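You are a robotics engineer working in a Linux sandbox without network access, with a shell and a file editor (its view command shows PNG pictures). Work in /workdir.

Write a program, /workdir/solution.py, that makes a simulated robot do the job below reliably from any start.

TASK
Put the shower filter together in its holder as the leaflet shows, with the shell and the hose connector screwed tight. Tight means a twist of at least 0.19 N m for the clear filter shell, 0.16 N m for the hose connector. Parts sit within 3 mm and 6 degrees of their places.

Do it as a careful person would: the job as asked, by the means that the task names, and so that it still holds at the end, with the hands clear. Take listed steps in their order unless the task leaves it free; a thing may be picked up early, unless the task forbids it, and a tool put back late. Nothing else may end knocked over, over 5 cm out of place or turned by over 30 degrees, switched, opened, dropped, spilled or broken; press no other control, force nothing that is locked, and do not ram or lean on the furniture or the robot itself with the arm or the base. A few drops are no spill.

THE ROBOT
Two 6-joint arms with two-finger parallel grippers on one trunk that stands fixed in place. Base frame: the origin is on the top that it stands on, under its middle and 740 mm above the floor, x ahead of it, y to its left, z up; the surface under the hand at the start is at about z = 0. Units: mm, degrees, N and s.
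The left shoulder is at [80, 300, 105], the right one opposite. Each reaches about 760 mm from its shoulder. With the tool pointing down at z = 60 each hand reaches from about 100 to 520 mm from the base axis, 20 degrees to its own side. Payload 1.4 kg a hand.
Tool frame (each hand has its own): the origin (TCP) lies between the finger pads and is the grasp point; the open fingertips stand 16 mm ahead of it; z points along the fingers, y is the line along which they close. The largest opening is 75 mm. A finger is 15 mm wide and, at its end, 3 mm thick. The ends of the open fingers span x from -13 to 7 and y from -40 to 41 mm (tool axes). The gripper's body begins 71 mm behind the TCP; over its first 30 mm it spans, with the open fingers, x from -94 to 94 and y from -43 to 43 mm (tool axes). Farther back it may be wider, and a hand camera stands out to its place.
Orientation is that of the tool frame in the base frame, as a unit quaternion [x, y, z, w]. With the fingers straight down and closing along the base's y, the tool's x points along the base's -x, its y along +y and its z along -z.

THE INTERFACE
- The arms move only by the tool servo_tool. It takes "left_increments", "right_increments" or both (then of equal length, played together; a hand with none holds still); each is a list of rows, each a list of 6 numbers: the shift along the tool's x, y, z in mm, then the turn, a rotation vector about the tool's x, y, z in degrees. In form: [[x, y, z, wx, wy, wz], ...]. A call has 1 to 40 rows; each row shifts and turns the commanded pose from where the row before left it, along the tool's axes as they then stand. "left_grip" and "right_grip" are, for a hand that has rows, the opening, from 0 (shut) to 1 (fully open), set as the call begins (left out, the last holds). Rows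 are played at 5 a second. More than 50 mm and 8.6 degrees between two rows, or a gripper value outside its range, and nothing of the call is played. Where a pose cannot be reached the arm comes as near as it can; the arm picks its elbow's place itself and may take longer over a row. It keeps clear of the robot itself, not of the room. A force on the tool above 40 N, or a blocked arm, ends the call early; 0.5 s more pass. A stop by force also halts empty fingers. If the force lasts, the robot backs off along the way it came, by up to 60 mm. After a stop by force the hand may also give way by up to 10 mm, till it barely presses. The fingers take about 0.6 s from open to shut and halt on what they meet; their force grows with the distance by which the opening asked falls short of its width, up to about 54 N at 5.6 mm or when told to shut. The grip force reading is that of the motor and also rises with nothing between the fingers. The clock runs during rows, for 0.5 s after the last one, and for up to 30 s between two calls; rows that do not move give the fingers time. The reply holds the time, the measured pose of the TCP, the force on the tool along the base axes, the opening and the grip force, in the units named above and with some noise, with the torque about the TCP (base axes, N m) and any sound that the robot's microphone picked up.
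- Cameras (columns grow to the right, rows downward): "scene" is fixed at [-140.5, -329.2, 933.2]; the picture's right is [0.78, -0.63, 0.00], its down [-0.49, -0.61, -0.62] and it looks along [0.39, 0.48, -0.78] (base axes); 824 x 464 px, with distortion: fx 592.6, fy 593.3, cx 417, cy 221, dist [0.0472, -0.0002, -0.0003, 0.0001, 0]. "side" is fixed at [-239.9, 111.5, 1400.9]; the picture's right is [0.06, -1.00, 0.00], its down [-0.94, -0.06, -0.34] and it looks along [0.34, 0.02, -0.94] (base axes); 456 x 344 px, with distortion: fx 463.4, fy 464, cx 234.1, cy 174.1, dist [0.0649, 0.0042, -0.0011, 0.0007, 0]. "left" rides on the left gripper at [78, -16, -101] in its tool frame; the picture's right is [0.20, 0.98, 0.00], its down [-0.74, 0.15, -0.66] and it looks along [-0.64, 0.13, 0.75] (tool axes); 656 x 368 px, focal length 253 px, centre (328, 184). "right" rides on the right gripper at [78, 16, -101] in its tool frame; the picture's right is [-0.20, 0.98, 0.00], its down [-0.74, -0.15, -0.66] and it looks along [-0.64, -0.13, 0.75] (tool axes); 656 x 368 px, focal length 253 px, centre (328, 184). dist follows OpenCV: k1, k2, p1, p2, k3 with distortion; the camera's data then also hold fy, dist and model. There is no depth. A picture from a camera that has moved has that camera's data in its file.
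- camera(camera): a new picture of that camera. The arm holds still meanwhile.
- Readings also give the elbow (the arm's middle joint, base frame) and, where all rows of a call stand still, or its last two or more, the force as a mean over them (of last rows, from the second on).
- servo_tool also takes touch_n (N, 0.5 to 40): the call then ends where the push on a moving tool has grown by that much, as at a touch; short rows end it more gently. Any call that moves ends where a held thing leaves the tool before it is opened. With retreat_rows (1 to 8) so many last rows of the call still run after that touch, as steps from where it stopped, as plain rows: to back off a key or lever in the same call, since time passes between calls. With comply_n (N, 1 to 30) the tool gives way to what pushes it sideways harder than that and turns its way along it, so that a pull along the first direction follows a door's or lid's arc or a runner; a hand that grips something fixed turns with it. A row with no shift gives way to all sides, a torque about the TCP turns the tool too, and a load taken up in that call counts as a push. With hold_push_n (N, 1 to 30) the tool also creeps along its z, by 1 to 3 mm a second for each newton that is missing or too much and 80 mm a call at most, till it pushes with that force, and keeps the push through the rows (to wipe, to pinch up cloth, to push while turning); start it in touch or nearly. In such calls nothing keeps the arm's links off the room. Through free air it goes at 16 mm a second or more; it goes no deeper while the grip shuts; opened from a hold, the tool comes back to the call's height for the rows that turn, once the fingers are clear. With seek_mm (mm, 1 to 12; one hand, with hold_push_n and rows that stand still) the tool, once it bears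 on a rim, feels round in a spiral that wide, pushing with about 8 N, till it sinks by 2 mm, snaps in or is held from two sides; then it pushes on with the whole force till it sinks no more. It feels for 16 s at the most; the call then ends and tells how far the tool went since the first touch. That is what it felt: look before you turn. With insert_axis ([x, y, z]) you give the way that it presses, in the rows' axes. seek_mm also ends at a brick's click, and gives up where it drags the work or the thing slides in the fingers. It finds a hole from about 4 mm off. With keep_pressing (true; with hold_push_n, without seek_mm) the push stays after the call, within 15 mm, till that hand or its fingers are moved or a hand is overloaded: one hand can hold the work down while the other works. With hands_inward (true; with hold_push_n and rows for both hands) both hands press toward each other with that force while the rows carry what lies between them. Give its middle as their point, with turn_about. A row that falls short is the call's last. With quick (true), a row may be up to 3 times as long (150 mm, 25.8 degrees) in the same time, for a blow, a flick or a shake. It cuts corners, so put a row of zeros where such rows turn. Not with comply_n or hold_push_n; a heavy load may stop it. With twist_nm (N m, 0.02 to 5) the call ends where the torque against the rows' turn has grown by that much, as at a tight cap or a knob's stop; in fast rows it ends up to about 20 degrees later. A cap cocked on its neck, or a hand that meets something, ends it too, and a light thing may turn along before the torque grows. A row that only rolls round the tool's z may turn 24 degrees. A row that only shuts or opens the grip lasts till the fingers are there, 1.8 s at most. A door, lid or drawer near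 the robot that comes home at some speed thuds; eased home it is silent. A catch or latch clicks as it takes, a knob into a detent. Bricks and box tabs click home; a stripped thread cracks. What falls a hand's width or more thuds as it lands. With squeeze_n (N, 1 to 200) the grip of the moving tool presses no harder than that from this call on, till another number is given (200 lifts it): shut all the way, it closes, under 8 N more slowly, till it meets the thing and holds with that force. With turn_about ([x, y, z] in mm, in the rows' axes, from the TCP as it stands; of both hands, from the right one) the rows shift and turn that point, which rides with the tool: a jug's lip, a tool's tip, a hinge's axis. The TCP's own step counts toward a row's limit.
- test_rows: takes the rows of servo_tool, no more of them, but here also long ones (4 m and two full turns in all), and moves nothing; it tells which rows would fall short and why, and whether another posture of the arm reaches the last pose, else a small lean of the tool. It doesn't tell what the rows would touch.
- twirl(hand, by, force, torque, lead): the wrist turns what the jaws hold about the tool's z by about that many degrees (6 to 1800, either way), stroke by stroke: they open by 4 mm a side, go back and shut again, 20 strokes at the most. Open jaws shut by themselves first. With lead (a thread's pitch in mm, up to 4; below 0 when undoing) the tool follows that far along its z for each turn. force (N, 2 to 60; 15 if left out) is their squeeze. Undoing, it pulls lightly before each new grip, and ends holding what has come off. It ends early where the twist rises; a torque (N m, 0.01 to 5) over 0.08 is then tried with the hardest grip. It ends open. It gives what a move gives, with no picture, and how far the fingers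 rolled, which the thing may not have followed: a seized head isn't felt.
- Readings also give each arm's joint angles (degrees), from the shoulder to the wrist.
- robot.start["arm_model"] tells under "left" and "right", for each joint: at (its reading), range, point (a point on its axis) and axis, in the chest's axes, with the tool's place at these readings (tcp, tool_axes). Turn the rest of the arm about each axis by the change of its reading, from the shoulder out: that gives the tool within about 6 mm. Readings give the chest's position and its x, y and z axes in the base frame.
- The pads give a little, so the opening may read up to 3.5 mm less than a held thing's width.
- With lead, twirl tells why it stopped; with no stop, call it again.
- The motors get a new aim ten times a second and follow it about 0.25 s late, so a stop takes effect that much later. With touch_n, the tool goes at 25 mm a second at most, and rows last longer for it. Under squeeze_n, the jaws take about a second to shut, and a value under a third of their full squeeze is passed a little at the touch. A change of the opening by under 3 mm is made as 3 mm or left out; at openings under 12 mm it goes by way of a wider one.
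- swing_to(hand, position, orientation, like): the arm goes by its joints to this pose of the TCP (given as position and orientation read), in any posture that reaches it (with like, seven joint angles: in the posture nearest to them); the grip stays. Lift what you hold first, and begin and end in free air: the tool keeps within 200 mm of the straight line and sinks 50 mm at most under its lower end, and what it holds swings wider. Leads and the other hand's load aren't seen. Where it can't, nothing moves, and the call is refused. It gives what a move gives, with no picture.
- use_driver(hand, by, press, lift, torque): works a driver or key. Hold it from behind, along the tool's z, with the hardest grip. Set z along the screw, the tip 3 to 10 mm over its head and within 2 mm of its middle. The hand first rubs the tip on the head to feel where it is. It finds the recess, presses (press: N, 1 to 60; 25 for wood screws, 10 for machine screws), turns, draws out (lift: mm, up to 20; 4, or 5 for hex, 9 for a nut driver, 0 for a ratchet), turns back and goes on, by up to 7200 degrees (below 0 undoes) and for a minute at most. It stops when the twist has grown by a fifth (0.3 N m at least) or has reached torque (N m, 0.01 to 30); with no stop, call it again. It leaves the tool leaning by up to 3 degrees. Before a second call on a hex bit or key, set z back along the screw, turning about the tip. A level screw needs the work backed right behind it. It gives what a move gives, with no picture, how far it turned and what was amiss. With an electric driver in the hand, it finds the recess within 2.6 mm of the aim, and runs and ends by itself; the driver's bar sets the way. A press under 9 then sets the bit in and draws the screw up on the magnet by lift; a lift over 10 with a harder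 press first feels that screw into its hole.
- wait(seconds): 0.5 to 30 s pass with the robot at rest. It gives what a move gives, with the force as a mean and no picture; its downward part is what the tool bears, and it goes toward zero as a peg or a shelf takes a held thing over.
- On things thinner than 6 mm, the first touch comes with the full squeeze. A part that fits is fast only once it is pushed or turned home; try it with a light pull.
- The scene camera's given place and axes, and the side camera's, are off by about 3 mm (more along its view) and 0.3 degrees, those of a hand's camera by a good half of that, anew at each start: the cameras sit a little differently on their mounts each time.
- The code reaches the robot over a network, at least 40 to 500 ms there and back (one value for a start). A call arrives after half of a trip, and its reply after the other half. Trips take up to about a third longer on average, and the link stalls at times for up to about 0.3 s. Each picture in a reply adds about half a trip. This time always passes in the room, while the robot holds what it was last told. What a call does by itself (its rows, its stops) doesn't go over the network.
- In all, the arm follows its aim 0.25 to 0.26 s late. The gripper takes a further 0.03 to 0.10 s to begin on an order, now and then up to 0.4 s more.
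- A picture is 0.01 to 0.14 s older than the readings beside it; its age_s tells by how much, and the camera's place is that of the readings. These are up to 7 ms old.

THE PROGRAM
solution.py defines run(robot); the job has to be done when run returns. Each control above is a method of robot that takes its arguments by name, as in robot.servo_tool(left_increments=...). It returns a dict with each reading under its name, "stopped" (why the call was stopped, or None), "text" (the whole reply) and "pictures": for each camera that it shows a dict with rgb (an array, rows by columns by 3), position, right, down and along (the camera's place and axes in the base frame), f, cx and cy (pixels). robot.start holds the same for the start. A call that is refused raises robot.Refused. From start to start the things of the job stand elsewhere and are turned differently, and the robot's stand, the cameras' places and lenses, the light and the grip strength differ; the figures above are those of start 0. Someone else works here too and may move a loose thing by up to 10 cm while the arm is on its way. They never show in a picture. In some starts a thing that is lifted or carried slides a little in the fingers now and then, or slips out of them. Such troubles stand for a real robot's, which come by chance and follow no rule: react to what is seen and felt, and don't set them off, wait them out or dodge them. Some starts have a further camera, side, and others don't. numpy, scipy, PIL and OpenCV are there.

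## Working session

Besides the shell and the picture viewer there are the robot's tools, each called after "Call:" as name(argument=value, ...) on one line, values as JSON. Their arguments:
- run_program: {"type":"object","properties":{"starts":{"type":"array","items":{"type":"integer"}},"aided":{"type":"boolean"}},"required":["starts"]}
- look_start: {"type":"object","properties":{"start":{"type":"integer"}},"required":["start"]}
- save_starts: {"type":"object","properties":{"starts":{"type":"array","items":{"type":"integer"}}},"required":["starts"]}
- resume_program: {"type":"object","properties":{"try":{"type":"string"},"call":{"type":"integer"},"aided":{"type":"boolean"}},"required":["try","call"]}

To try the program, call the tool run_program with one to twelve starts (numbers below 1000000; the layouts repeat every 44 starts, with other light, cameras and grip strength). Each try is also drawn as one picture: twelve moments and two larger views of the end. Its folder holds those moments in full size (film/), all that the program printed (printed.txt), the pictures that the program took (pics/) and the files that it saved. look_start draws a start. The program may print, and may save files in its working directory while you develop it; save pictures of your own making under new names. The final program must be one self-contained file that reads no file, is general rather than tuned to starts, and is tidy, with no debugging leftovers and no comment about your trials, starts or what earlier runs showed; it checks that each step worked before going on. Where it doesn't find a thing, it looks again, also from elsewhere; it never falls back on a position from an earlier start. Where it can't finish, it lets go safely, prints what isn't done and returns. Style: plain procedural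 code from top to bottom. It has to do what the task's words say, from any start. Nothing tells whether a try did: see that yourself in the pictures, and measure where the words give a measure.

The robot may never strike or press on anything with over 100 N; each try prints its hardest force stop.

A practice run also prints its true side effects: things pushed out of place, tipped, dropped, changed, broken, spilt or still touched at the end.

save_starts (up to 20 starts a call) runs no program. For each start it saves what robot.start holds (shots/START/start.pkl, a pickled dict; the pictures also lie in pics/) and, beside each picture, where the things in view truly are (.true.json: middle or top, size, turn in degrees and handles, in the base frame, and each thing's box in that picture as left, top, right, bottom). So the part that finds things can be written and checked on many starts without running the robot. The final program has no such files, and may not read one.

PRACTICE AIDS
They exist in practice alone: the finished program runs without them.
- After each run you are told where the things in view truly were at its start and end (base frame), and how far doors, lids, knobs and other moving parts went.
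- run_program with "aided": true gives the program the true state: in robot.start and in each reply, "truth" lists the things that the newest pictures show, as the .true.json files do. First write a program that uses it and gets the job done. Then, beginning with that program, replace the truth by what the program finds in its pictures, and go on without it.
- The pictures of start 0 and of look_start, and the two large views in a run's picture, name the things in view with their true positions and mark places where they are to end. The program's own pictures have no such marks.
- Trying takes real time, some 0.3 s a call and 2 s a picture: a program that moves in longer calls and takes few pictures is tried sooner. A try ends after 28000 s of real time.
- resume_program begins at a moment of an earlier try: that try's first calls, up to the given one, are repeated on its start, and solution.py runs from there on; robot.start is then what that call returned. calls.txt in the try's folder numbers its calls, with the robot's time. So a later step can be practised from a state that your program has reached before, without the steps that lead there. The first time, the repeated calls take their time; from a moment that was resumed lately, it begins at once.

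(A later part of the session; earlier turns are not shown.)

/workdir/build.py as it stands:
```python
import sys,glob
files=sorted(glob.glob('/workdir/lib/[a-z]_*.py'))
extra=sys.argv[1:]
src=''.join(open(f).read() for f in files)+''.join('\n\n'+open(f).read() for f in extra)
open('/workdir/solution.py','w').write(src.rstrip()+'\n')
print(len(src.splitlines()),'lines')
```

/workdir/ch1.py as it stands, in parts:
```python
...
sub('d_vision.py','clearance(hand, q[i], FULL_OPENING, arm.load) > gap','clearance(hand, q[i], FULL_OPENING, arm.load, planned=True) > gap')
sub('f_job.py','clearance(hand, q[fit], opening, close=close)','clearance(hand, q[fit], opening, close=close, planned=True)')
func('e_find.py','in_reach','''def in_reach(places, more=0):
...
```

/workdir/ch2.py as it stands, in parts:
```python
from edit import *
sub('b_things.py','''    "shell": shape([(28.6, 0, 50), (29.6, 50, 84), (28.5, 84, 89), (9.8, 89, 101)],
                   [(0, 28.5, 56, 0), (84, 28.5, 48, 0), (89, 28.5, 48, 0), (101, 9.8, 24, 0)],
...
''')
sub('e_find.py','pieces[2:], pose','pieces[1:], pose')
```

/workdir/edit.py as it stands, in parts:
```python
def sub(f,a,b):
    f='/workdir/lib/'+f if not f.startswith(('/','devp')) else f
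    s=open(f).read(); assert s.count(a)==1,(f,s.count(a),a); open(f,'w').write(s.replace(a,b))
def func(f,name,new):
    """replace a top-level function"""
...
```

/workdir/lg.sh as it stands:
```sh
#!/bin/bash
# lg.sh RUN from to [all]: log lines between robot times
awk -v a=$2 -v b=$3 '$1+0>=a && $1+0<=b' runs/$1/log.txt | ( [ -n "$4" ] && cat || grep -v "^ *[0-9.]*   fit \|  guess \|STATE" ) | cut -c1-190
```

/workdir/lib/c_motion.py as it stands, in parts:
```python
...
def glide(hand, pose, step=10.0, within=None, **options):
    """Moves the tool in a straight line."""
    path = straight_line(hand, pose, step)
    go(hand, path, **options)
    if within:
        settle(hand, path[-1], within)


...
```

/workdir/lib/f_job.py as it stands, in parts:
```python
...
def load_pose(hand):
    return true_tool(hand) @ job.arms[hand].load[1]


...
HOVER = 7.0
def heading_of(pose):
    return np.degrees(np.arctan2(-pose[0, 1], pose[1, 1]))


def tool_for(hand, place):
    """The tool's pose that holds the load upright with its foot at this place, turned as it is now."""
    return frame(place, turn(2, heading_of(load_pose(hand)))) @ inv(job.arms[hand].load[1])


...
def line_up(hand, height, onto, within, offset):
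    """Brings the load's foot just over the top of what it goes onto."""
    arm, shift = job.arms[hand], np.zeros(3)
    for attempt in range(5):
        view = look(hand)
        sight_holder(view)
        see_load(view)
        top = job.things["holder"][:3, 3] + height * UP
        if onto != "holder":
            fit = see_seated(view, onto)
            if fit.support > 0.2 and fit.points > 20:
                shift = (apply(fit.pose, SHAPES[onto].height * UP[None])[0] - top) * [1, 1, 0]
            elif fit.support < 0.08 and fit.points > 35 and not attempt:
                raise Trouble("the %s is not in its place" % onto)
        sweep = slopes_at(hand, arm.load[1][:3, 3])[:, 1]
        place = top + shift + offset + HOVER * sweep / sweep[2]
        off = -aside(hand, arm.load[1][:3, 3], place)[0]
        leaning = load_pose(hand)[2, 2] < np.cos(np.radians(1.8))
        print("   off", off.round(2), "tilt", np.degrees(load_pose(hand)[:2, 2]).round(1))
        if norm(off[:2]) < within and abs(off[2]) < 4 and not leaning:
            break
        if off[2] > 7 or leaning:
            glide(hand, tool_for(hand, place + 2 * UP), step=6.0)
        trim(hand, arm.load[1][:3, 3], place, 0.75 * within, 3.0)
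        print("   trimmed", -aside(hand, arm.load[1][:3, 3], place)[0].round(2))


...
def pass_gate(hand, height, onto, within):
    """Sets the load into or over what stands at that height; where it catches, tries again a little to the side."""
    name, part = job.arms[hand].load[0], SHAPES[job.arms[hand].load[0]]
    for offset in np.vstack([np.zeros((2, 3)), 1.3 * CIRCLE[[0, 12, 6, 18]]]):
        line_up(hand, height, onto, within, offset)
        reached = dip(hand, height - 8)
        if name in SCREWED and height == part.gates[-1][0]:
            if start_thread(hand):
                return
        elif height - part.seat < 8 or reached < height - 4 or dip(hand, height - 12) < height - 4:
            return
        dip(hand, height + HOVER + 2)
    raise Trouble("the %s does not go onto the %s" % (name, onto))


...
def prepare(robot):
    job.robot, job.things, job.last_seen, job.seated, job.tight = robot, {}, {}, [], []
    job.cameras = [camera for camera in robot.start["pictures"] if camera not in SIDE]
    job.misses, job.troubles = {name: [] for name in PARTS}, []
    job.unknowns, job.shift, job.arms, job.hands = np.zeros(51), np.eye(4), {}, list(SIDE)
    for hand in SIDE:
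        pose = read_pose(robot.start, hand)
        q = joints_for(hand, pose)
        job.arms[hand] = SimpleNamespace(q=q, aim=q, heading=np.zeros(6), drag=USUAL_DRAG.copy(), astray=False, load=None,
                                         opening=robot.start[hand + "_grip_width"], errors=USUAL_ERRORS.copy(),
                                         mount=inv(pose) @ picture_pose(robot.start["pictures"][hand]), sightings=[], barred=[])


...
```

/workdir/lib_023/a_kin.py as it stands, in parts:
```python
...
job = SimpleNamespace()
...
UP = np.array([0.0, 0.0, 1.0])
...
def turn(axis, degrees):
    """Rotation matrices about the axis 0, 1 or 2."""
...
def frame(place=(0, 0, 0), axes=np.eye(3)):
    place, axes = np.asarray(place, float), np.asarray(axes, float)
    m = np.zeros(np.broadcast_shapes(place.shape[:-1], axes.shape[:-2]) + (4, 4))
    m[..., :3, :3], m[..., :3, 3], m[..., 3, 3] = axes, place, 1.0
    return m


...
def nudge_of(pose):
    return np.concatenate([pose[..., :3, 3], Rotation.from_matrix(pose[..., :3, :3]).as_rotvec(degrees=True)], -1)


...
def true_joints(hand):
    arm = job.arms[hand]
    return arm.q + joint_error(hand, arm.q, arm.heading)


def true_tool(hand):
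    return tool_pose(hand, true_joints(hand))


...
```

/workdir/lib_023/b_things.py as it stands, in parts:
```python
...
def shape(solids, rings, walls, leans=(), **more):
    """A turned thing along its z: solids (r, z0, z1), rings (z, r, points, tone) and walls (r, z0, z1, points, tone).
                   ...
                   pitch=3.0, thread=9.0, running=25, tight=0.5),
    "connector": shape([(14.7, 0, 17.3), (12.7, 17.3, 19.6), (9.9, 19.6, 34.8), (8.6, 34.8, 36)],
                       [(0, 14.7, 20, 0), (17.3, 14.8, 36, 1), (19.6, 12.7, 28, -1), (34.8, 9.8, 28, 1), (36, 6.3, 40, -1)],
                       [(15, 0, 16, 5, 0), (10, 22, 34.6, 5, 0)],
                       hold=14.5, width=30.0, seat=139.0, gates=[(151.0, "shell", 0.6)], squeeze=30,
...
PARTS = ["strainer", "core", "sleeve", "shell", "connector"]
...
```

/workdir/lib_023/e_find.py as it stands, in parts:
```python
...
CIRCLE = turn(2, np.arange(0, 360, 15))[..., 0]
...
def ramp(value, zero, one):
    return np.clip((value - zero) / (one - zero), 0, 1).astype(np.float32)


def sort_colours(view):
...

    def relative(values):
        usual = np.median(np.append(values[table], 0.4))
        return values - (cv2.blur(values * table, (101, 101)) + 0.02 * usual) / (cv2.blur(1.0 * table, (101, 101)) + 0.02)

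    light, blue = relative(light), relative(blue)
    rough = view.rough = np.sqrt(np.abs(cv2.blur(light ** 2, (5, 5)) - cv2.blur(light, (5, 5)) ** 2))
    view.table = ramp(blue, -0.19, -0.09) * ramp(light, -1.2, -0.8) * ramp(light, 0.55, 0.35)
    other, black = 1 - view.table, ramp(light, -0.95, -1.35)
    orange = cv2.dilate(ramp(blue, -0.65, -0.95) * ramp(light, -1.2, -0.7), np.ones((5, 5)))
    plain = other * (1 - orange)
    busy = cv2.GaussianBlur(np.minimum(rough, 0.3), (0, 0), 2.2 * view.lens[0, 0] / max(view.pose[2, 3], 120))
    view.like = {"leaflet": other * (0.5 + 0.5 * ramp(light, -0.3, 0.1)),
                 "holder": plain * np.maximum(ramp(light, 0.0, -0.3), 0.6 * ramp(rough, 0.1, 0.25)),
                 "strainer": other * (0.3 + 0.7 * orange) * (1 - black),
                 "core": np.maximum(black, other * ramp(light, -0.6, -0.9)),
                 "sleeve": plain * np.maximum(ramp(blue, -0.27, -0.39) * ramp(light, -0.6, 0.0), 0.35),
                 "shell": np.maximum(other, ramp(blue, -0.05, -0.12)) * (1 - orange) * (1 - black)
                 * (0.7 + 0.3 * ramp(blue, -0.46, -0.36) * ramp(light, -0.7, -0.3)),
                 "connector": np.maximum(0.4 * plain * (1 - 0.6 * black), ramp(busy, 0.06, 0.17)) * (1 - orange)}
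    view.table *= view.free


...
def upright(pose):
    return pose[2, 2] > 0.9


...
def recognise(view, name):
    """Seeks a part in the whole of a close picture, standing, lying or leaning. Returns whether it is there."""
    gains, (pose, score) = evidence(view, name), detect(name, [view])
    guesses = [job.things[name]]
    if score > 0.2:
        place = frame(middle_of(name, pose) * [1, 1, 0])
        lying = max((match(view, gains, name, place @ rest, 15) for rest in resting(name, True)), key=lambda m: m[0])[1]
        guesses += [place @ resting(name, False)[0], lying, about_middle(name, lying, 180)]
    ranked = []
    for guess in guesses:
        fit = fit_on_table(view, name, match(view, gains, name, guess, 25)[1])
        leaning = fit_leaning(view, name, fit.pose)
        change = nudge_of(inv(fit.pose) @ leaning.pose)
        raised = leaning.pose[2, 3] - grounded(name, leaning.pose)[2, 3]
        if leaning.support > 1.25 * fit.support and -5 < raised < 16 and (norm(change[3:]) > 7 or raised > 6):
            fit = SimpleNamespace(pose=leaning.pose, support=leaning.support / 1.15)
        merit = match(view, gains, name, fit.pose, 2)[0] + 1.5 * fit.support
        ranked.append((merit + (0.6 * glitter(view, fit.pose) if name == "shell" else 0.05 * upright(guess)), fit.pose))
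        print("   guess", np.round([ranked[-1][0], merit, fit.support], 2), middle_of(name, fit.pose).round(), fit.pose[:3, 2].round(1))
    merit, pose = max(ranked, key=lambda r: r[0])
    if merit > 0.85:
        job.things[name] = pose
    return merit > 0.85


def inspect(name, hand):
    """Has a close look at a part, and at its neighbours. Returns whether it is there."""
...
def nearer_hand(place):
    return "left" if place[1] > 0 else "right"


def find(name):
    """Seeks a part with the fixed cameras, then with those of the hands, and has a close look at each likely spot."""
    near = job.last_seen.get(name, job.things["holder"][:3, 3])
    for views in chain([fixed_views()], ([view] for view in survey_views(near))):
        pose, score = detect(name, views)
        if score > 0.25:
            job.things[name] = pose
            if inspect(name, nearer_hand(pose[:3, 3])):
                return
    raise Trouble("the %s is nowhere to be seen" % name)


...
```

```bash
cd /workdir && python3 - <<'E'
from edit import *
sub('b_things.py','''shape([(14.7, 0, 17.3), (12.7, 17.3, 19.6), (9.9, 19.6, 34.8), (8.6, 34.8, 36)],
                       [(0, 14.7, 20, 0), (17.3, 14.8, 36, 1), (19.6, 12.7, 28, -1), (34.8, 9.8, 28, 1), (36, 6.3, 40, -1)],
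                       [(15, 0, 16, 5, 0), (10, 22, 34.6, 5, 0)],''','''shape([(14.7, 0, 17.1), (12.45, 17.1, 19.3), (9.45, 19.3, 33.9), (8.2, 33.9, 35.2)],
                       [(0, 14.75, 20, 0), (17.1, 14.75, 36, 1), (19.3, 12.5, 28, -1), (33.9, 9.5, 28, 1), (35.2, 6, 40, -1)],
                       [(14.8, 0, 15.7, 5, 0), (9.5, 21.5, 33.3, 5, 0)],''')
func('f_job.py','tool_for','''
def tool_for(hand, place, lean=0.0):
    """The tool's pose that holds the load, turned as it is now, with its foot at this place: upright, or leaning outward."""
    facing = turn(2, true_joints(hand)[0])
    return frame(place, facing @ turn(1, lean) @ facing.T @ turn(2, heading_of(load_pose(hand)))) @ inv(job.arms[hand].load[1])
''')
sub('f_job.py','''        leaning = load_pose(hand)[2, 2] < np.cos(np.radians(1.8))
''','''        pose = tool_for(hand, place + 2 * UP, (HOVER + 2) / sweep[2])
        leaning = norm(nudge_of(inv(true_tool(hand)) @ pose)[3:]) > 1.8
''')
sub('f_job.py','''            glide(hand, tool_for(hand, place + 2 * UP), step=6.0)
''','''            glide(hand, pose, step=6.0)
''')
sub('f_job.py','''    """Brings the load's foot just over the top of what it goes onto."""''','''    """Brings the load's foot just over the top of what it goes onto, so that a dip of the shoulder sets it there upright."""''')
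sub('f_job.py','''    for offset in np.vstack([np.zeros((2, 3)), 1.3 * CIRCLE[[0, 12, 6, 18]]]):
        line_up(hand, height, onto, within, offset)
''','''    for offset in ((0, 0), (-1, 0), (0, 0), (-1, 1.3), (-1, -1.3), (1.3, 0), (-2.5, 0)):
        line_up(hand, height, onto, within, turn(2, true_joints(hand)[0])[:, :2] @ offset)
''')
sub('e_find.py','''    def relative(values):
        usual = np.median(np.append(values[table], 0.4))
        return values - (cv2.blur(values * table, (101, 101)) + 0.02 * usual) / (cv2.blur(1.0 * table, (101, 101)) + 0.02)

    light, blue = relative(light), relative(blue)
''','''    def usual(values):
        overall = np.median(np.append(values[table], 0.4))
        return (cv2.blur(values * table, (101, 101)) + 0.02 * overall) / (cv2.blur(1.0 * table, (101, 101)) + 0.02)

    glare = ramp(np.exp(usual(light)), 135, 195)
    light, blue = light - usual(light), (blue - usual(blue)) / (1 - 0.3 * glare)
''')
sub('e_find.py','''ramp(blue, -0.27, -0.39) * ramp(light, -0.6, 0.0), 0.35)''','''ramp(blue, -0.27, -0.39) * ramp(light + 0.3 * glare, -0.6, 0.0), 0.35)''')
sub('e_find.py','''    if merit > 0.85:
        job.things[name] = pose
    return merit > 0.85
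''','''    there = merit > 0.85 * job.demands[name]
    if there:
        job.things[name] = pose
    return there
''')
sub('e_find.py','''        if score > 0.25:
            job.things[name] = pose
            if inspect(name, nearer_hand(pose[:3, 3])):
                return
    raise''','''        if score > 0.25 * job.demands[name]:
            job.things[name] = pose
            if inspect(name, nearer_hand(pose[:3, 3])):
                return
    job.demands[name] = max(job.demands[name] - 0.15, 0.7)
    raise''')
sub('e_find.py','''    """Seeks a part with the fixed cameras, then with those of the hands, and has a close look at each likely spot."""''','''    """Seeks a part with the fixed cameras, then with those of the hands, and has a close look at each likely spot.

    After a search in vain, the next one is content with a poorer likeness.
    """''')
sub('f_job.py','''    job.misses, job.troubles = {name: [] for name in PARTS}, []
''','''    job.misses, job.demands, job.troubles = {name: [] for name in PARTS}, dict.fromkeys(PARTS, 1.0), []
''')
E
sed -i 's/vars(job).update(pickle.loads(L\[.snap.\]\[k\])); cam=/job.demands=dict.fromkeys(PARTS,1.0); vars(job).update(pickle.loads(L["snap"][k])); cam=/' env.py
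python3 build.py && export OMP_NUM_THREADS=1 && python3 rc.py sleeve 023_start15:37,150,45 022_start1:30 && python3 det2.py scene,side 'range(0,44)' > o2; cat o2
```

```text
1741 lines
37 [([120.0, -471.0, 38.0], 0)]
   guess [1.12 1.07 0.33] [ 117. -471.   37.] [ 0. -0.  1.]
   guess [1.09 1.04 0.33] [ 117. -471.   37.] [0. 0. 1.]
   guess [0.48 0.48 0.12] [ 119. -478.   34.] [-0.3  0.8  0.5]
   guess [0.38 0.38 0.08] [ 122. -484.   20.] [ 0.4 -0.9 -0. ]
True
150 [([120.0, -471.0, 38.0], 0)]
   guess [1.05 1.   0.33] [ 117. -470.   36.] [0. 0. 1.]
   guess [1.04 0.99 0.33] [ 117. -470.   36.] [ 0. -0.  1.]
   guess [0.39 0.39 0.13] [ 117. -470.   30.] [-0.4  0.9 -0.2]
   guess [0.41 0.41 0.11] [ 124. -487.   21.] [ 0.4 -0.9 -0. ]
True
45 [([120.0, -471.0, 38.0], 0)]
   guess [0.47 0.47 0.19] [506. -78.  20.] [ 0.  1. -0.]
   guess [0.38 0.33 0.18] [513. -61.  47.] [0.2 0.  1. ]
   guess [0.47 0.47 0.2 ] [506. -78.  21.] [ 0.  1. -0.]
   guess [0.52 0.52 0.23] [506. -77.  21.] [-0. -1.  0.]
False
30 [([361.0, -359.0, 38.0], 0)]
   guess [0.77 0.72 0.3 ] [ 369. -347.   38.] [-0. -0.  1.]
   guess [0.89 0.84 0.38] [ 370. -349.   36.] [-0. -0.  1.]
   guess [0.59 0.59 0.25] [ 375. -357.   27.] [-0.5  0.8  0.2]
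   guess [0.47 0.47 0.16] [ 376. -359.   21.] [ 0.5 -0.9  0. ]
True
 0 | lea 1.29   0   0 | hol 1.08 251, 136,  2 | str 1.19   8  | sle 1.09   6  | cor 0.84   6  | she 0.76   3   5 | con 1.45   4  3s
 1 | lea 0.54   9   2 | hol 0.83 301,-155, -2 | str 1.40   4  | sle 0.69 995! | cor 1.12   5  | she 1.29   9 175 | con 0.70 300! 3s
 2 | lea 1.31   4   0 | hol 1.00 251, -13,  7 | str 0.81   2  | sle 0.69   3  | cor 0.98   3  | she 1.40   6   2 | con 1.46   2  3s
 3 | lea 0.43   5   0 | hol 0.66 301, -57,  2 | str 0.45   4  | sle 0.67   3  | cor 1.07   5  | she 1.45   7   2 | con 1.39  10  4s
 4 | lea 0.57   1   0 | hol 1.06 298, -10,  7 | str 0.34   3  | sle 1.05   5  | cor 1.10   5  | she 0.85  29! 90 | con 1.26   4  4s
 5 | lea 1.09  13   2 | hol 1.24 300, 239, -4 | str 1.22   5  | sle 1.16   5  | cor 0.73   3  | she 1.18  37! 90 | con 1.46   7  4s
 6 | lea 0.91   6   2 | hol 1.19 249,  47,  6 | str 1.39   8  | sle 0.69   7  | cor 0.70  38! | she 1.60   7   4 | con 0.81   8  4s
 7 | lea 1.16   5   2 | hol 1.26 204,  90, -3 | str 1.63   1  | sle 1.25   1  | cor 1.15   2  | she 1.53   2   3 | con 1.49   1  4s
 8 | lea 0.56  11   0 | hol 0.84 305, -19, -2 | str 1.30   8  | sle 0.49   8  | cor 0.56   6  | she 1.15  27! 90 | con 1.39   9  4s
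 9 | lea 1.03   7   2 | hol 1.16 249,  37,  0 | str 1.00  16! | sle 1.35   8  | cor 0.84   9  | she 1.05   5  90 | con 1.26   4  4s
10 | lea 1.01   7   1 | hol 1.22 303, 132,  2 | str 1.22   8  | sle 0.80   9  | cor 1.08   9  | she 1.57  24! 90 | con 1.36   5  4s
11 | lea 0.77  13   0 | hol 1.33 258, -10, -4 | str 1.30   4  | sle 1.22   5  | cor 1.14   5  | she 1.29  20! 90 | con 1.50   4  3s
12 | lea 0.49  10   0 | hol 0.73 254,  87, -2 | str 1.49   7  | sle 1.08   2  | cor 0.71   5  | she 1.00   4   2 | con 1.37  10  3s
13 | lea 0.77   7   0 | hol 1.35 307,  41,  0 | str 1.34   6  | sle 0.90   6  | cor 0.66   5  | she 1.40   6   1 | con 1.40   5  3s
14 | lea 1.05   7   1 | hol 1.22 308,  47,  0 | str 1.17   8  | sle 0.54   5  | cor 0.94   7  | she 0.96   4   2 | con 0.64  12  3s
15 | lea 0.58  10   1 | hol 1.03 306,-160,  0 | str 0.99  12  | sle 1.23   4  | cor 0.37   3  | she 0.48  20! 90 | con 1.32 286! 3s
16 | lea 0.80   5   1 | hol 1.05 301,  34, -4 | str 1.65   7  | sle 0.94   5  | cor 0.73   7  | she 1.55   9   2 | con 0.79  13  3s
17 | lea 0.99   4   0 | hol 1.20 304, -56, -3 | str 1.25   5  | sle 1.16   4  | cor 1.22   5  | she 1.45   6   2 | con 1.57   9  3s
18 | lea 0.89   5   0 | hol 1.24 253,  -4, -3 | str 1.44   7  | sle 0.61   1  | cor 1.22   4  | she 1.28  32! 90 | con 1.53   7  3s
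19 | lea 0.47   9   1 | hol 1.15 311,  42, -6 | str 1.52   7  | sle 0.51   4  | cor 0.64  15  | she 1.50   3  88 | con 1.46   8  3s
20 | lea 0.66   6   2 | hol 1.09 302, -11,  2 | str 1.36   1  | sle 1.36   0  | cor 1.01   1  | she 0.73   2   3 | con 1.45   2  3s
21 | lea 0.56   4   0 | hol 1.37 298,  41, -4 | str 1.25   6  | sle 1.31   5  | cor 0.49   3  | she 1.27  27! 90 | con 1.43   4  3s
22 | lea 0.60   8   0 | hol 1.30 301, -69,  2 | str 1.24  18! | sle 0.30  46  | cor 0.44   6  | she 1.27  16! 90 | con 1.21  12  4s
23 | lea 1.08   2   0 | hol 1.23 306,  90,  2 | str 1.55   2  | sle 1.05   3  | cor 1.16   4  | she 1.21  19! 90 | con 0.69 171! 3s
24 | lea 0.77   5   1 | hol 0.99 246,  92,  0 | str 1.63   3  | sle 0.94   4  | cor 1.18   7  | she 1.63   1   0 | con 1.36   8  3s
25 | lea 0.57   8   2 | hol 0.77 305, 138,  2 | str 1.36  14  | sle 0.73   1  | cor 0.50   3  | she 1.55  10   2 | con 1.06   7  3s
26 | lea 0.59   7   0 | hol 1.31 307,  -4,  2 | str 1.02  11  | sle 0.50   2  | cor 0.96   3  | she 1.50   4 179 | con 1.31   8  4s
27 | lea 0.49   5   1 | hol 1.27 301,  40,  2 | str 1.24   3  | sle 1.04   4  | cor 1.16   4  | she 1.29  17! 90 | con 1.45   3  4s
28 | lea 0.72   6   0 | hol 1.10 301,  95, -2 | str 1.39   4  | sle 1.07   4  | cor 0.93   3  | she 1.39   3  88 | con 1.43   5  4s
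29 | lea 0.71   3   1 | hol 1.26 305,  88,  2 | str 1.26   2  | sle 1.13   3  | cor 0.30   8  | she 1.14  19! 90 | con 1.36   4  4s
30 | lea 1.05   6   1 | hol 1.13 248,  94, -3 | str 1.43   7  | sle 1.40   3  | cor 1.03   7  | she 1.31   4   2 | con 1.49   4  4s
31 | lea 1.16   9   0 | hol 1.12 257,  90,  0 | str 1.20   3  | sle 0.72   1  | cor 1.10   6  | she 1.30   4   4 | con 1.42   5  4s
32 | lea 0.44   6   0 | hol 1.16 301,  40,  2 | str 1.00   2  | sle 1.32   1  | cor 1.16   3  | she 1.38  12 172 | con 1.42   2  4s
33 | lea 0.60   6   1 | hol 0.81 302, 141,  2 | str 1.52   1  | sle 1.21   1  | cor 1.03   1  | she 1.49   0  90 | con 1.08   4  4s
34 | lea 1.37   2   1 | hol 1.34 302, 141,  2 | str 1.40   3  | sle 0.83   4  | cor 0.75   8  | she 0.35  28  90 | con 1.43   2  4s
35 | lea 0.89   4   1 | hol 1.06 246,  94, -3 | str 1.47   8  | sle 1.18   9  | cor 0.99   5  | she 0.98  31! 90 | con 1.53   8  4s
36 | lea 0.71   6   1 | hol 0.83 256,  89,  0 | str 1.29   2  | sle 1.39   1  | cor 1.02   3  | she 1.11   2   0 | con 1.52   2  4s
37 | lea 0.11  28   2 | hol 0.43 306, 136,-10 | str 0.68   6  | sle 0.92 562! | cor 0.49 760! | she 1.30  10 179 | con 0.81   6  3s
38 | lea 0.52   3   1 | hol 0.87 298,-162, -3 | str 0.46   5  | sle 0.98 854! | cor 1.04  12  | she 1.19   6   2 | con 0.89   9  4s
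39 | lea 0.62   4   1 | hol 1.26 301,  91,  2 | str 0.76   3  | sle 0.57   3  | cor 1.01   2  | she 1.66   2   4 | con 1.28   4  3s
40 | lea 0.74   9   5 | hol 1.05 257,  42,-10 | str 1.21   5  | sle 1.32   6  | cor 1.00   5  | she 1.52  10   0 | con 0.78   4  4s
41 | lea 0.64   7   1 | hol 1.10 305,  40,  0 | str 1.34   2  | sle 1.08   4  | cor 0.88   4  | she 0.85   7   3 | con 1.11   5  3s
42 | lea 1.10   9   0 | hol 1.28 307, -62, -8 | str 0.83   9  | sle 0.53   5  | cor 0.79   6  | she 1.41   5   4 | con 0.66   8  3s
43 | lea 0.68   5   1 | hol 0.83 250,  38,  0 | str 0.99   5  | sle 0.67   7  | cor 0.99   9  | she 1.47   5   3 | con 1.10  14  3s
```

```bash
cd /workdir && cat > devp/noside.py <<'E'
_prepare = prepare
def prepare(robot):
    _prepare(robot)
    job.cameras = ['scene']
E
python3 build.py devp/hook.py devp/wrap.py devp/noside.py
```

```text
1841 lines
```

Call:
run_program(starts=[18,19,20,21,22,23,37,59], aided=true)

```text
start 18: the program ran to its end; ended at 959 s after 377 calls; force stops 0; side effects: none; picture: runs/026_start18/film.png
truly, at the start (base frame, mm): filter strainer middle [173.0, 101.0, 14.0], turned 177.0 degrees; carbon core middle [382.0, 59.0, 38.0], turned -114.0 degrees; pleated sleeve middle [270.0, -225.0, 38.0], turned 166.0 degrees; clear filter shell middle [326.0, 296.0, 29.0], turned 104.0 degrees; hose connector middle [212.0, -150.0, 18.0], turned 73.0 degrees; leaflet middle [573.0, 54.0, 133.0], turned -89.0 degrees
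truly, at the end (base frame, mm): filter strainer middle [252.0, -9.0, 64.0], turned -179.0 degrees; carbon core middle [253.0, -9.0, 93.0], turned -130.0 degrees; pleated sleeve middle [253.0, -10.0, 93.0], turned -154.0 degrees; clear filter shell middle [252.0, -10.0, 101.0], turned 121.0 degrees; hose connector middle [252.0, -10.0, 158.0], turned 114.0 degrees
The filter is together and screwed tight.

start 19: the program ran to its end; ended at 1589 s after 658 calls; force stops 0; side effects: none; picture: runs/026_start19/film.png
truly, at the start (base frame, mm): filter strainer middle [168.0, 40.0, 14.0], turned 46.0 degrees; carbon core middle [461.0, 283.0, 38.0], turned -155.0 degrees; pleated sleeve middle [182.0, -215.0, 38.0], turned -66.0 degrees; clear filter shell middle [328.0, 167.0, 29.0], turned 100.0 degrees; hose connector middle [178.0, -123.0, 18.0], turned 13.0 degrees; leaflet middle [627.0, 80.0, 133.0], turned -84.0 degrees
truly, at the end (base frame, mm): filter strainer middle [302.0, 39.0, 64.0], turned 40.0 degrees; carbon core middle [302.0, 39.0, 93.0], turned -159.0 degrees; pleated sleeve middle [303.0, 39.0, 93.0], turned -9.0 degrees; clear filter shell middle [302.0, 40.0, 101.0], turned 48.0 degrees; hose connector middle [302.0, 40.0, 158.0], turned 59.0 degrees
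The filter is together and screwed tight.

start 20: the program ran to its end; ended at 398 s after 101 calls; force stops 0; side effects: none; picture: runs/026_start20/film.png
truly, at the start (base frame, mm): filter strainer middle [190.0, -96.0, 14.0], turned 149.0 degrees; carbon core middle [308.0, -149.0, 38.0], turned 74.0 degrees; pleated sleeve middle [385.0, 34.0, 38.0], turned 91.0 degrees; clear filter shell middle [325.0, 161.0, 29.0], turned -165.0 degrees; hose connector middle [386.0, -199.0, 18.0], turned -47.0 degrees; leaflet middle [600.0, -77.0, 133.0], turned -81.0 degrees
truly, at the end (base frame, mm): filter strainer middle [190.0, -96.0, 14.0], turned 149.0 degrees; carbon core middle [308.0, -149.0, 38.0], turned 74.0 degrees; pleated sleeve middle [385.0, 34.0, 38.0], turned 91.0 degrees; clear filter shell middle [273.0, 120.0, 29.0], turned 130.0 degrees; hose connector middle [386.0, -199.0, 18.0], turned -47.0 degrees
Trouble: no hand can take the sleeve
Trouble: no hand can take the sleeve
Trouble: no hand can take the sleeve
Trouble: no hand can take the sleeve
Trouble: no hand can take the sleeve
Trouble: no hand can take the sleeve
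Not done: the strainer is not in place; the core is not in place; the sleeve is not in place; the shell is not in place; the connector is not in place

start 21: the program ran to its end; ended at 1394 s after 543 calls; force stops 0; side effects: none; picture: runs/026_start21/film.png
truly, at the start (base frame, mm): filter strainer middle [130.0, 119.0, 14.0], turned 127.0 degrees; carbon core middle [231.0, 26.0, 38.0], turned 152.0 degrees; pleated sleeve middle [255.0, 166.0, 38.0], turned -124.0 degrees; clear filter shell middle [341.0, 276.0, 29.0], turned 31.0 degrees; hose connector middle [131.0, -143.0, 18.0], turned 78.0 degrees; leaflet middle [604.0, 174.0, 133.0], turned -91.0 degrees
truly, at the end (base frame, mm): filter strainer middle [302.0, 39.0, 64.0], turned -160.0 degrees; carbon core middle [303.0, 39.0, 93.0], turned 144.0 degrees; pleated sleeve middle [290.0, 459.0, 38.0], turned 176.0 degrees; clear filter shell middle [341.0, 276.0, 29.0], turned 31.0 degrees; hose connector middle [131.0, -143.0, 18.0], turned 78.0 degrees
Trouble: the hand cannot reach the holder with the sleeve
Trouble: the arm does not reach along its way
Trouble: the sleeve is nowhere to be seen
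Trouble: the sleeve has slipped out of the fingers
Trouble: the hand cannot reach the holder with the sleeve
Not done: the core is not in place; the sleeve is not in place; the shell is not in place; the connector is not in place

start 22: the program ran to its end; ended at 1196 s after 425 calls; force stops 0; side effects: none; picture: runs/026_start22/film.png
truly, at the start (base frame, mm): filter strainer middle [203.0, -232.0, 14.0], turned -28.0 degrees; carbon core middle [333.0, 180.0, 38.0], turned 69.0 degrees; pleated sleeve middle [342.0, -332.0, 38.0], turned -29.0 degrees; clear filter shell middle [189.0, 159.0, 29.0], turned 81.0 degrees; hose connector middle [371.0, -181.0, 18.0], turned 78.0 degrees; leaflet middle [619.0, -119.0, 133.0], turned -95.0 degrees
truly, at the end (base frame, mm): filter strainer middle [302.0, -59.0, 64.0], turned 17.0 degrees; carbon core middle [302.0, -59.0, 93.0], turned 45.0 degrees; pleated sleeve middle [302.0, -59.0, 93.0], turned -8.0 degrees; clear filter shell middle [302.0, -60.0, 101.0], turned 148.0 degrees; hose connector middle [302.0, -60.0, 158.0], turned 125.0 degrees
Trouble: the sleeve has moved
The filter is together and screwed tight.

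start 23: the program ran to its end; ended at 1002 s after 406 calls; force stops 0; side effects: none; picture: runs/026_start23/film.png
truly, at the start (base frame, mm): filter strainer middle [228.0, 220.0, 14.0], turned -47.0 degrees; carbon core middle [378.0, 231.0, 38.0], turned -8.0 degrees; pleated sleeve middle [378.0, 58.0, 38.0], turned 70.0 degrees; clear filter shell middle [197.0, 41.0, 29.0], turned 136.0 degrees; hose connector middle [379.0, -95.0, 18.0], turned -166.0 degrees; leaflet middle [605.0, 161.0, 133.0], turned -88.0 degrees
truly, at the end (base frame, mm): filter strainer middle [302.0, 89.0, 64.0], turned -57.0 degrees; carbon core middle [302.0, 89.0, 93.0], turned -41.0 degrees; pleated sleeve middle [303.0, 88.0, 93.0], turned 20.0 degrees; clear filter shell middle [302.0, 90.0, 101.0], turned 1.0 degrees; hose connector middle [302.0, 90.0, 158.0], turned -126.0 degrees
The filter is together and screwed tight.

start 37: the program ran to its end; ended at 1038 s after 394 calls; force stops 0; side effects: none; picture: runs/026_start37/film.png
truly, at the start (base frame, mm): filter strainer middle [304.0, 30.0, 14.0], turned 3.0 degrees; carbon core middle [395.0, 190.0, 38.0], turned -178.0 degrees; pleated sleeve middle [287.0, -126.0, 38.0], turned 132.0 degrees; clear filter shell middle [269.0, 322.0, 29.0], turned -122.0 degrees; hose connector middle [209.0, -196.0, 18.0], turned -129.0 degrees; leaflet middle [623.0, 151.0, 133.0], turned -96.0 degrees
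truly, at the end (base frame, mm): filter strainer middle [303.0, 140.0, 64.0], turned 17.0 degrees; carbon core middle [303.0, 140.0, 93.0], turned 157.0 degrees; pleated sleeve middle [303.0, 140.0, 93.0], turned 163.0 degrees; clear filter shell middle [302.0, 140.0, 101.0], turned 140.0 degrees; hose connector middle [302.0, 140.0, 158.0], turned -76.0 degrees
The filter is together and screwed tight.

start 59: the program ran to its end; ended at 529 s after 146 calls; force stops 0; side effects: none; picture: runs/026_start59/film.png
truly, at the start (base frame, mm): filter strainer middle [312.0, -28.0, 14.0], turned -56.0 degrees; carbon core middle [362.0, 58.0, 38.0], turned -123.0 degrees; pleated sleeve middle [120.0, -471.0, 38.0], turned -163.0 degrees; clear filter shell middle [405.0, -122.0, 29.0], turned -14.0 degrees; hose connector middle [174.0, -164.0, 18.0], turned 157.0 degrees; leaflet middle [581.0, -249.0, 133.0], turned -91.0 degrees
truly, at the end (base frame, mm): filter strainer middle [312.0, -28.0, 14.0], turned -56.0 degrees; carbon core middle [362.0, 58.0, 38.0], turned -123.0 degrees; pleated sleeve middle [120.0, -471.0, 38.0], turned -163.0 degrees; clear filter shell middle [405.0, -122.0, 29.0], turned -14.0 degrees; hose connector middle [174.0, -164.0, 18.0], turned 157.0 degrees
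Trouble: no hand can take the sleeve
Trouble: no hand can take the sleeve
Trouble: no hand can take the sleeve
Trouble: no hand can take the sleeve
Trouble: no hand can take the sleeve
Trouble: no hand can take the sleeve
Not done: the strainer is not in place; the core is not in place; the sleeve is not in place; the shell is not in place; the connector is not in place
```

```bash
cd /workdir; ./lg.sh 026_start20 0 400 | grep -v see_part | head -70; echo; ./lg.sh 026_start59 0 600 | grep -v see_part | head -70
```

```text
   8.4   detect leaflet pic 3 ['scene', 'scene'] 0.31 (array([559., -99.,   0.]), array([0., 0., 1.])) []
   8.4   detect holder pic 3 ['scene', 'scene'] 0.53 (array([303., -13.,  30.]), array([0., 0., 1.])) []
   8.4   detect strainer pic 3 ['scene', 'scene'] 0.85 (array([189., -98.,  14.]), array([0., 0., 1.])) [([190.0, -96.0, 14.0], 0)]
   8.4   detect sleeve pic 3 ['scene', 'scene'] 0.00 None [([385.0, 34.0, 38.0], 0)]
   8.4   detect core pic 3 ['scene', 'scene'] 0.74 (array([ 326., -173.,   13.]), array([-0.6,  0.8,  0. ])) [([308.0, -149.0, 38.0], 0)]
   8.4   detect shell pic 3 ['scene', 'scene'] 0.00 None [([325.0, 161.0, 29.0], 90)]
   8.4   detect connector pic 3 ['scene', 'scene'] 1.51 (array([ 387., -203.,   18.]), array([0., 0., 1.])) [([386.0, -199.0, 18.0], 0)]
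   8.4   >> learn_arm ['right'] call 3
  29.5   >> learn_arm ['left'] call 11
  56.3   >> inspect ['strainer', 'right'] call 20
  69.5   detect strainer pic 23 ['right'] 0.67 (array([193., -98.,  14.]), array([0., 0., 1.])) [([190.0, -96.0, 14.0], 0)]
  69.5   >> inspect ['core', 'right'] call 23
  74.5   detect core pic 25 ['right'] 0.75 (array([ 308., -159.,   38.]), array([0., 0., 1.])) [([308.0, -149.0, 38.0], 0)]
  81.0   detect core pic 27 ['right'] 0.76 (array([ 309., -156.,   38.]), array([0., 0., 1.])) [([308.0, -149.0, 38.0], 0)]
  81.0   >> inspect ['connector', 'right'] call 27
  86.1   detect connector pic 29 ['right'] 0.70 (array([ 386., -210.,   18.]), array([0., 0., 1.])) [([386.0, -199.0, 18.0], 0)]
  86.1   >> find ['sleeve'] call 29
  92.1   detect sleeve pic 31 ['scene'] 0.70 (array([ 351., -112.,   21.]), array([1. , 0.1, 0. ])) [([385.0, 34.0, 38.0], 0)]
  92.1   >> inspect ['sleeve', 'right'] call 31
  98.3   detect sleeve pic 33 ['right'] 0.14 (array([393.,  24.,  38.]), array([0., 0., 1.])) [([385.0, 34.0, 38.0], 0)]
 104.5   detect sleeve pic 35 ['right'] 0.00 None [([385.0, 34.0, 38.0], 0)]
 115.3   detect sleeve pic 38 ['right'] 0.00 None [([385.0, 34.0, 38.0], 0)]
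 131.0   detect sleeve pic 41 ['left'] 0.00 None [([385.0, 34.0, 38.0], 0)]
 141.6   detect sleeve pic 44 ['left'] 0.00 None [([385.0, 34.0, 38.0], 0)]
 157.7   detect sleeve pic 47 ['right'] 0.00 None [([385.0, 34.0, 38.0], 0)]
 168.4   detect sleeve pic 50 ['right'] 0.24 (array([ 542., -274.,   21.]), array([-0.1,  1. ,  0. ])) [([385.0, 34.0, 38.0], 0)]
 181.7   detect sleeve pic 53 ['left'] 0.49 (array([605., 118.,  21.]), array([1. , 0.2, 0. ])) [([385.0, 34.0, 38.0], 0)]
 181.7   >> inspect ['sleeve', 'left'] call 53
 194.2   detect sleeve pic 56 ['left'] 0.61 (array([603., 108.,  21.]), array([1. , 0.2, 0. ])) [([385.0, 34.0, 38.0], 0)]
 194.2   >> find ['shell'] call 56
 201.3   detect shell pic 58 ['scene'] 0.62 (array([ 364., -101.,   29.]), array([1. , 0.3, 0. ])) [([325.0, 161.0, 29.0], 90)]
 201.3   >> inspect ['shell', 'right'] call 58
 207.0   detect shell pic 60 ['right'] 0.78 (array([332., 153.,  29.]), array([ 1., -0.,  0.])) [([325.0, 161.0, 29.0], 90)]
 213.1   detect shell pic 62 ['right'] 0.39 (array([277., 115.,  29.]), array([0.8, 0.6, 0. ])) [([273.0, 120.0, 29.0], 90)]
 216.5   detect shell pic 64 ['right'] 0.69 (array([268., 108.,  29.]), array([-0.9, -0.5,  0. ])) [([273.0, 120.0, 29.0], 90)]
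 216.5   >> inspect ['sleeve', 'left'] call 64
 234.0   detect sleeve pic 67 ['left'] 0.61 (array([628.,  91.,  21.]), array([-0.3,  1. ,  0. ])) [([385.0, 34.0, 38.0], 0)]
 234.0 Trouble: no hand can take the sleeve
 234.0   >> recover [] call 67
 248.0   >> review_stack [] call 70
 248.0   >> inspect ['sleeve', 'left'] call 70
 263.1   detect sleeve pic 73 ['left'] 0.58 (array([601., 108.,  21.]), array([1. , 0.1, 0. ])) [([385.0, 34.0, 38.0], 0)]
 263.1 Trouble: no hand can take the sleeve
 263.1   >> recover [] call 73
 276.7   >> review_stack [] call 76
 276.7   >> inspect ['sleeve', 'left'] call 76
 291.7   detect sleeve pic 79 ['left'] 0.62 (array([627.,  89.,  21.]), array([-0.2,  1. ,  0. ])) [([385.0, 34.0, 38.0], 0)]
 291.7 Trouble: no hand can take the sleeve
 291.7   >> recover [] call 79
 305.5   >> review_stack [] call 82
 305.5   >> inspect ['sleeve', 'left'] call 82
 321.0   detect sleeve pic 85 ['left'] 0.57 (array([603., 105.,  21.]), array([1. , 0.1, 0. ])) [([385.0, 34.0, 38.0], 0)]
 321.0 Trouble: no hand can take the sleeve
 321.0   >> recover [] call 85
 334.8   >> review_stack [] call 88
 334.8   >> inspect ['sleeve', 'left'] call 88
 349.9   detect sleeve pic 91 ['left'] 0.60 (array([627.,  89.,  21.]), array([-0.2,  1. ,  0. ])) [([385.0, 34.0, 38.0], 0)]
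 349.9 Trouble: no hand can take the sleeve
 349.9   >> recover [] call 91
 363.8   >> review_stack [] call 94
 363.8   >> inspect ['sleeve', 'left'] call 94
 378.3   detect sleeve pic 97 ['left'] 0.57 (array([599., 106.,  21.]), array([1. , 0.1, 0. ])) [([385.0, 34.0, 38.0], 0)]
 378.3 Trouble: no hand can take the sleeve
 378.3   >> recover [] call 97
 391.7   >> review_stack [] call 100
 397.8 Not done: the strainer is not in place; the core is not in place; the sleeve is not in place; the shell is not in place; the connector is not in place
 397.8   errors {'left': array([-1.4, -0.1, -0.1, -2.9,  0.2,  0.3]), 'right': array([-1.2,  0.6,  0.3,  0.4, -1.6,  1.1])} [308.18 -16.34   0.  ] [ 5.84 -2.72  0.  ]

   8.8   detect leaflet pic 3 ['scene', 'scene'] 0.69 (array([ 552., -254.,    0.]), array([0., 0., 1.])) []
   8.8   detect holder pic 3 ['scene', 'scene'] 1.11 (array([ 292., -156.,   30.]), array([0., 0., 1.])) []
   8.8   detect strainer pic 3 ['scene', 'scene'] 1.79 (array([302., -25.,  13.]), array([ 0.6, -0.6, -0.5])) [([312.0, -28.0, 14.0], 0)]
   8.8   detect sleeve pic 3 ['scene', 'scene'] 0.34 (array([599., -51.,  21.]), array([1., 0., 0.])) [([120.0, -471.0, 38.0], 0)]
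   8.8   detect core pic 3 ['scene', 'scene'] 1.36 (array([352.,  61.,  38.]), array([0., 0., 1.])) [([362.0, 58.0, 38.0], 0)]
   8.8   detect shell pic 3 ['scene', 'scene'] 0.63 (array([355., -89.,  50.]), array([0., 0., 1.])) [([405.0, -122.0, 29.0], 90)]
   8.8   detect connector pic 3 ['scene', 'scene'] 1.67 (array([ 166., -161.,   15.]), array([ 0.5, -0.9,  0. ])) [([174.0, -164.0, 18.0], 0)]
   8.8   >> learn_arm ['right'] call 3
  32.2   >> learn_arm ['left'] call 11
  62.1   >> inspect ['core', 'left'] call 20
  66.4   detect core pic 22 ['left'] 0.65 (array([367.,  55.,  38.]), array([0., 0., 1.])) [([362.0, 58.0, 38.0], 0)]
  66.4   >> inspect ['strainer', 'right'] call 22
  81.8   detect strainer pic 25 ['right'] 0.69 (array([317., -26.,  14.]), array([0., 0., 1.])) [([312.0, -28.0, 14.0], 0)]
  81.8   >> inspect ['shell', 'right'] call 25
  85.7   detect shell pic 27 ['right'] 0.11 (array([ 381., -132.,   50.]), array([0., 0., 1.])) [([405.0, -122.0, 29.0], 90)]
  85.7   >> inspect ['connector', 'right'] call 27
  90.0   detect connector pic 29 ['right'] 0.58 (array([ 178., -161.,   18.]), array([0., 0., 1.])) [([174.0, -164.0, 18.0], 0)]
  90.0   >> find ['sleeve'] call 29
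  97.5   detect sleeve pic 31 ['scene'] 0.27 (array([163.,  91.,  21.]), array([0.7, 0.7, 0. ])) [([120.0, -471.0, 38.0], 0)]
  97.5   >> inspect ['sleeve', 'left'] call 31
 105.4   detect sleeve pic 33 ['left'] 0.00 None [([120.0, -471.0, 38.0], 0)]
 120.9   detect sleeve pic 36 ['right'] 0.00 None [([120.0, -471.0, 38.0], 0)]
 132.3   detect sleeve pic 39 ['right'] 0.33 (array([ 495., -413.,   21.]), array([0., 1., 0.])) [([120.0, -471.0, 38.0], 0)]
 132.3   >> inspect ['sleeve', 'right'] call 39
 137.8   detect sleeve pic 41 ['right'] 0.53 (array([ 636., -519.,   21.]), array([0.3, 1. , 0. ])) [([120.0, -471.0, 38.0], 0)]
 137.8   >> find ['shell'] call 41
 143.7   detect shell pic 43 ['scene'] 0.59 (array([ -22., -404.,   50.]), array([0., 0., 1.])) [([405.0, -122.0, 29.0], 90)]
 143.7   >> inspect ['shell', 'right'] call 43
 150.0   detect shell pic 45 ['right'] 0.00 None [([405.0, -122.0, 29.0], 90)]
 163.5   detect shell pic 48 ['right'] 0.40 (array([ 383., -137.,   50.]), array([0., 0., 1.])) [([405.0, -122.0, 29.0], 90)]
 163.5   >> inspect ['shell', 'right'] call 48
 168.0   detect shell pic 50 ['right'] 0.68 (array([ 414., -124.,   29.]), array([-1. ,  0.2,  0. ])) [([405.0, -122.0, 29.0], 90)]
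 171.7   detect shell pic 52 ['right'] 0.69 (array([ 414., -121.,   29.]), array([-1. ,  0.2,  0. ])) [([405.0, -122.0, 29.0], 90)]
 171.7   >> inspect ['sleeve', 'right'] call 52
 180.3   detect sleeve pic 54 ['right'] 0.28 (array([ 498., -410.,   21.]), array([0., 1., 0.])) [([120.0, -471.0, 38.0], 0)]
 180.3   >> find ['sleeve'] call 54
 186.8   detect sleeve pic 56 ['scene'] 0.29 (array([159.,  85.,  21.]), array([0.7, 0.7, 0. ])) [([120.0, -471.0, 38.0], 0)]
 186.8   >> inspect ['sleeve', 'left'] call 56
 194.8   detect sleeve pic 58 ['left'] 0.00 None [([120.0, -471.0, 38.0], 0)]
 209.1   detect sleeve pic 61 ['right'] 0.16 (array([ 501., -427.,   21.]), array([0.1, 1. , 0. ])) [([120.0, -471.0, 38.0], 0)]
 218.4   detect sleeve pic 63 ['right'] 0.34 (array([ 493., -411.,   21.]), array([0., 1., 0.])) [([120.0, -471.0, 38.0], 0)]
 218.4   >> inspect ['sleeve', 'right'] call 63
 223.8   detect sleeve pic 65 ['right'] 0.52 (array([ 637., -521.,   20.]), array([0.3, 0.9, 0. ])) [([120.0, -471.0, 38.0], 0)]
 223.8 Trouble: no hand can take the sleeve
 223.8   >> recover [] call 65
 231.2   >> review_stack [] call 67
 231.2   >> inspect ['sleeve', 'right'] call 67
 238.9   detect sleeve pic 69 ['right'] 0.33 (array([ 502., -391.,   21.]), array([0., 1., 0.])) [([120.0, -471.0, 38.0], 0)]
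 238.9   >> find ['sleeve'] call 69
 244.8   detect sleeve pic 71 ['scene'] 0.26 (array([160.,  91.,  21.]), array([0.7, 0.7, 0. ])) [([120.0, -471.0, 38.0], 0)]
 244.8   >> inspect ['sleeve', 'left'] call 71
 252.8   detect sleeve pic 73 ['left'] 0.00 None [([120.0, -471.0, 38.0], 0)]
 267.2   detect sleeve pic 76 ['right'] 0.20 (array([ 500., -425.,   20.]), array([0., 1., 0.])) [([120.0, -471.0, 38.0], 0)]
 277.6   detect sleeve pic 79 ['right'] 0.34 (array([ 494., -413.,   21.]), array([0., 1., 0.])) [([120.0, -471.0, 38.0], 0)]
 277.6   >> inspect ['sleeve', 'right'] call 79
 283.0   detect sleeve pic 81 ['right'] 0.45 (array([ 522., -412.,   21.]), array([-0.9,  0.5,  0. ])) [([120.0, -471.0, 38.0], 0)]
 283.0 Trouble: no hand can take the sleeve
 283.0   >> recover [] call 81
 290.2   >> review_stack [] call 83
 290.2   >> inspect ['sleeve', 'right'] call 83
 297.5   detect sleeve pic 85 ['right'] 0.36 (array([ 501., -406.,   21.]), array([0., 1., 0.])) [([120.0, -471.0, 38.0], 0)]
 297.5   >> find ['sleeve'] call 85
 303.5   detect sleeve pic 87 ['scene'] 0.28 (array([163.,  90.,  21.]), array([0.7, 0.7, 0. ])) [([120.0, -471.0, 38.0], 0)]
 303.5   >> inspect ['sleeve', 'left'] call 87
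 311.7   detect sleeve pic 89 ['left'] 0.00 None [([120.0, -471.0, 38.0], 0)]
 325.9   detect sleeve pic 92 ['right'] 0.19 (array([ 500., -426.,   21.]), array([0., 1., 0.])) [([120.0, -471.0, 38.0], 0)]
 336.2   detect sleeve pic 95 ['right'] 0.35 (array([ 495., -413.,   21.]), array([0.1, 1. , 0. ])) [([120.0, -471.0, 38.0], 0)]
 336.2   >> inspect ['sleeve', 'right'] call 95
 341.6   detect sleeve pic 97 ['right'] 0.50 (array([ 636., -518.,   21.]), array([0.3, 0.9, 0. ])) [([120.0, -471.0, 38.0], 0)]
 341.6 Trouble: no hand can take the sleeve
```

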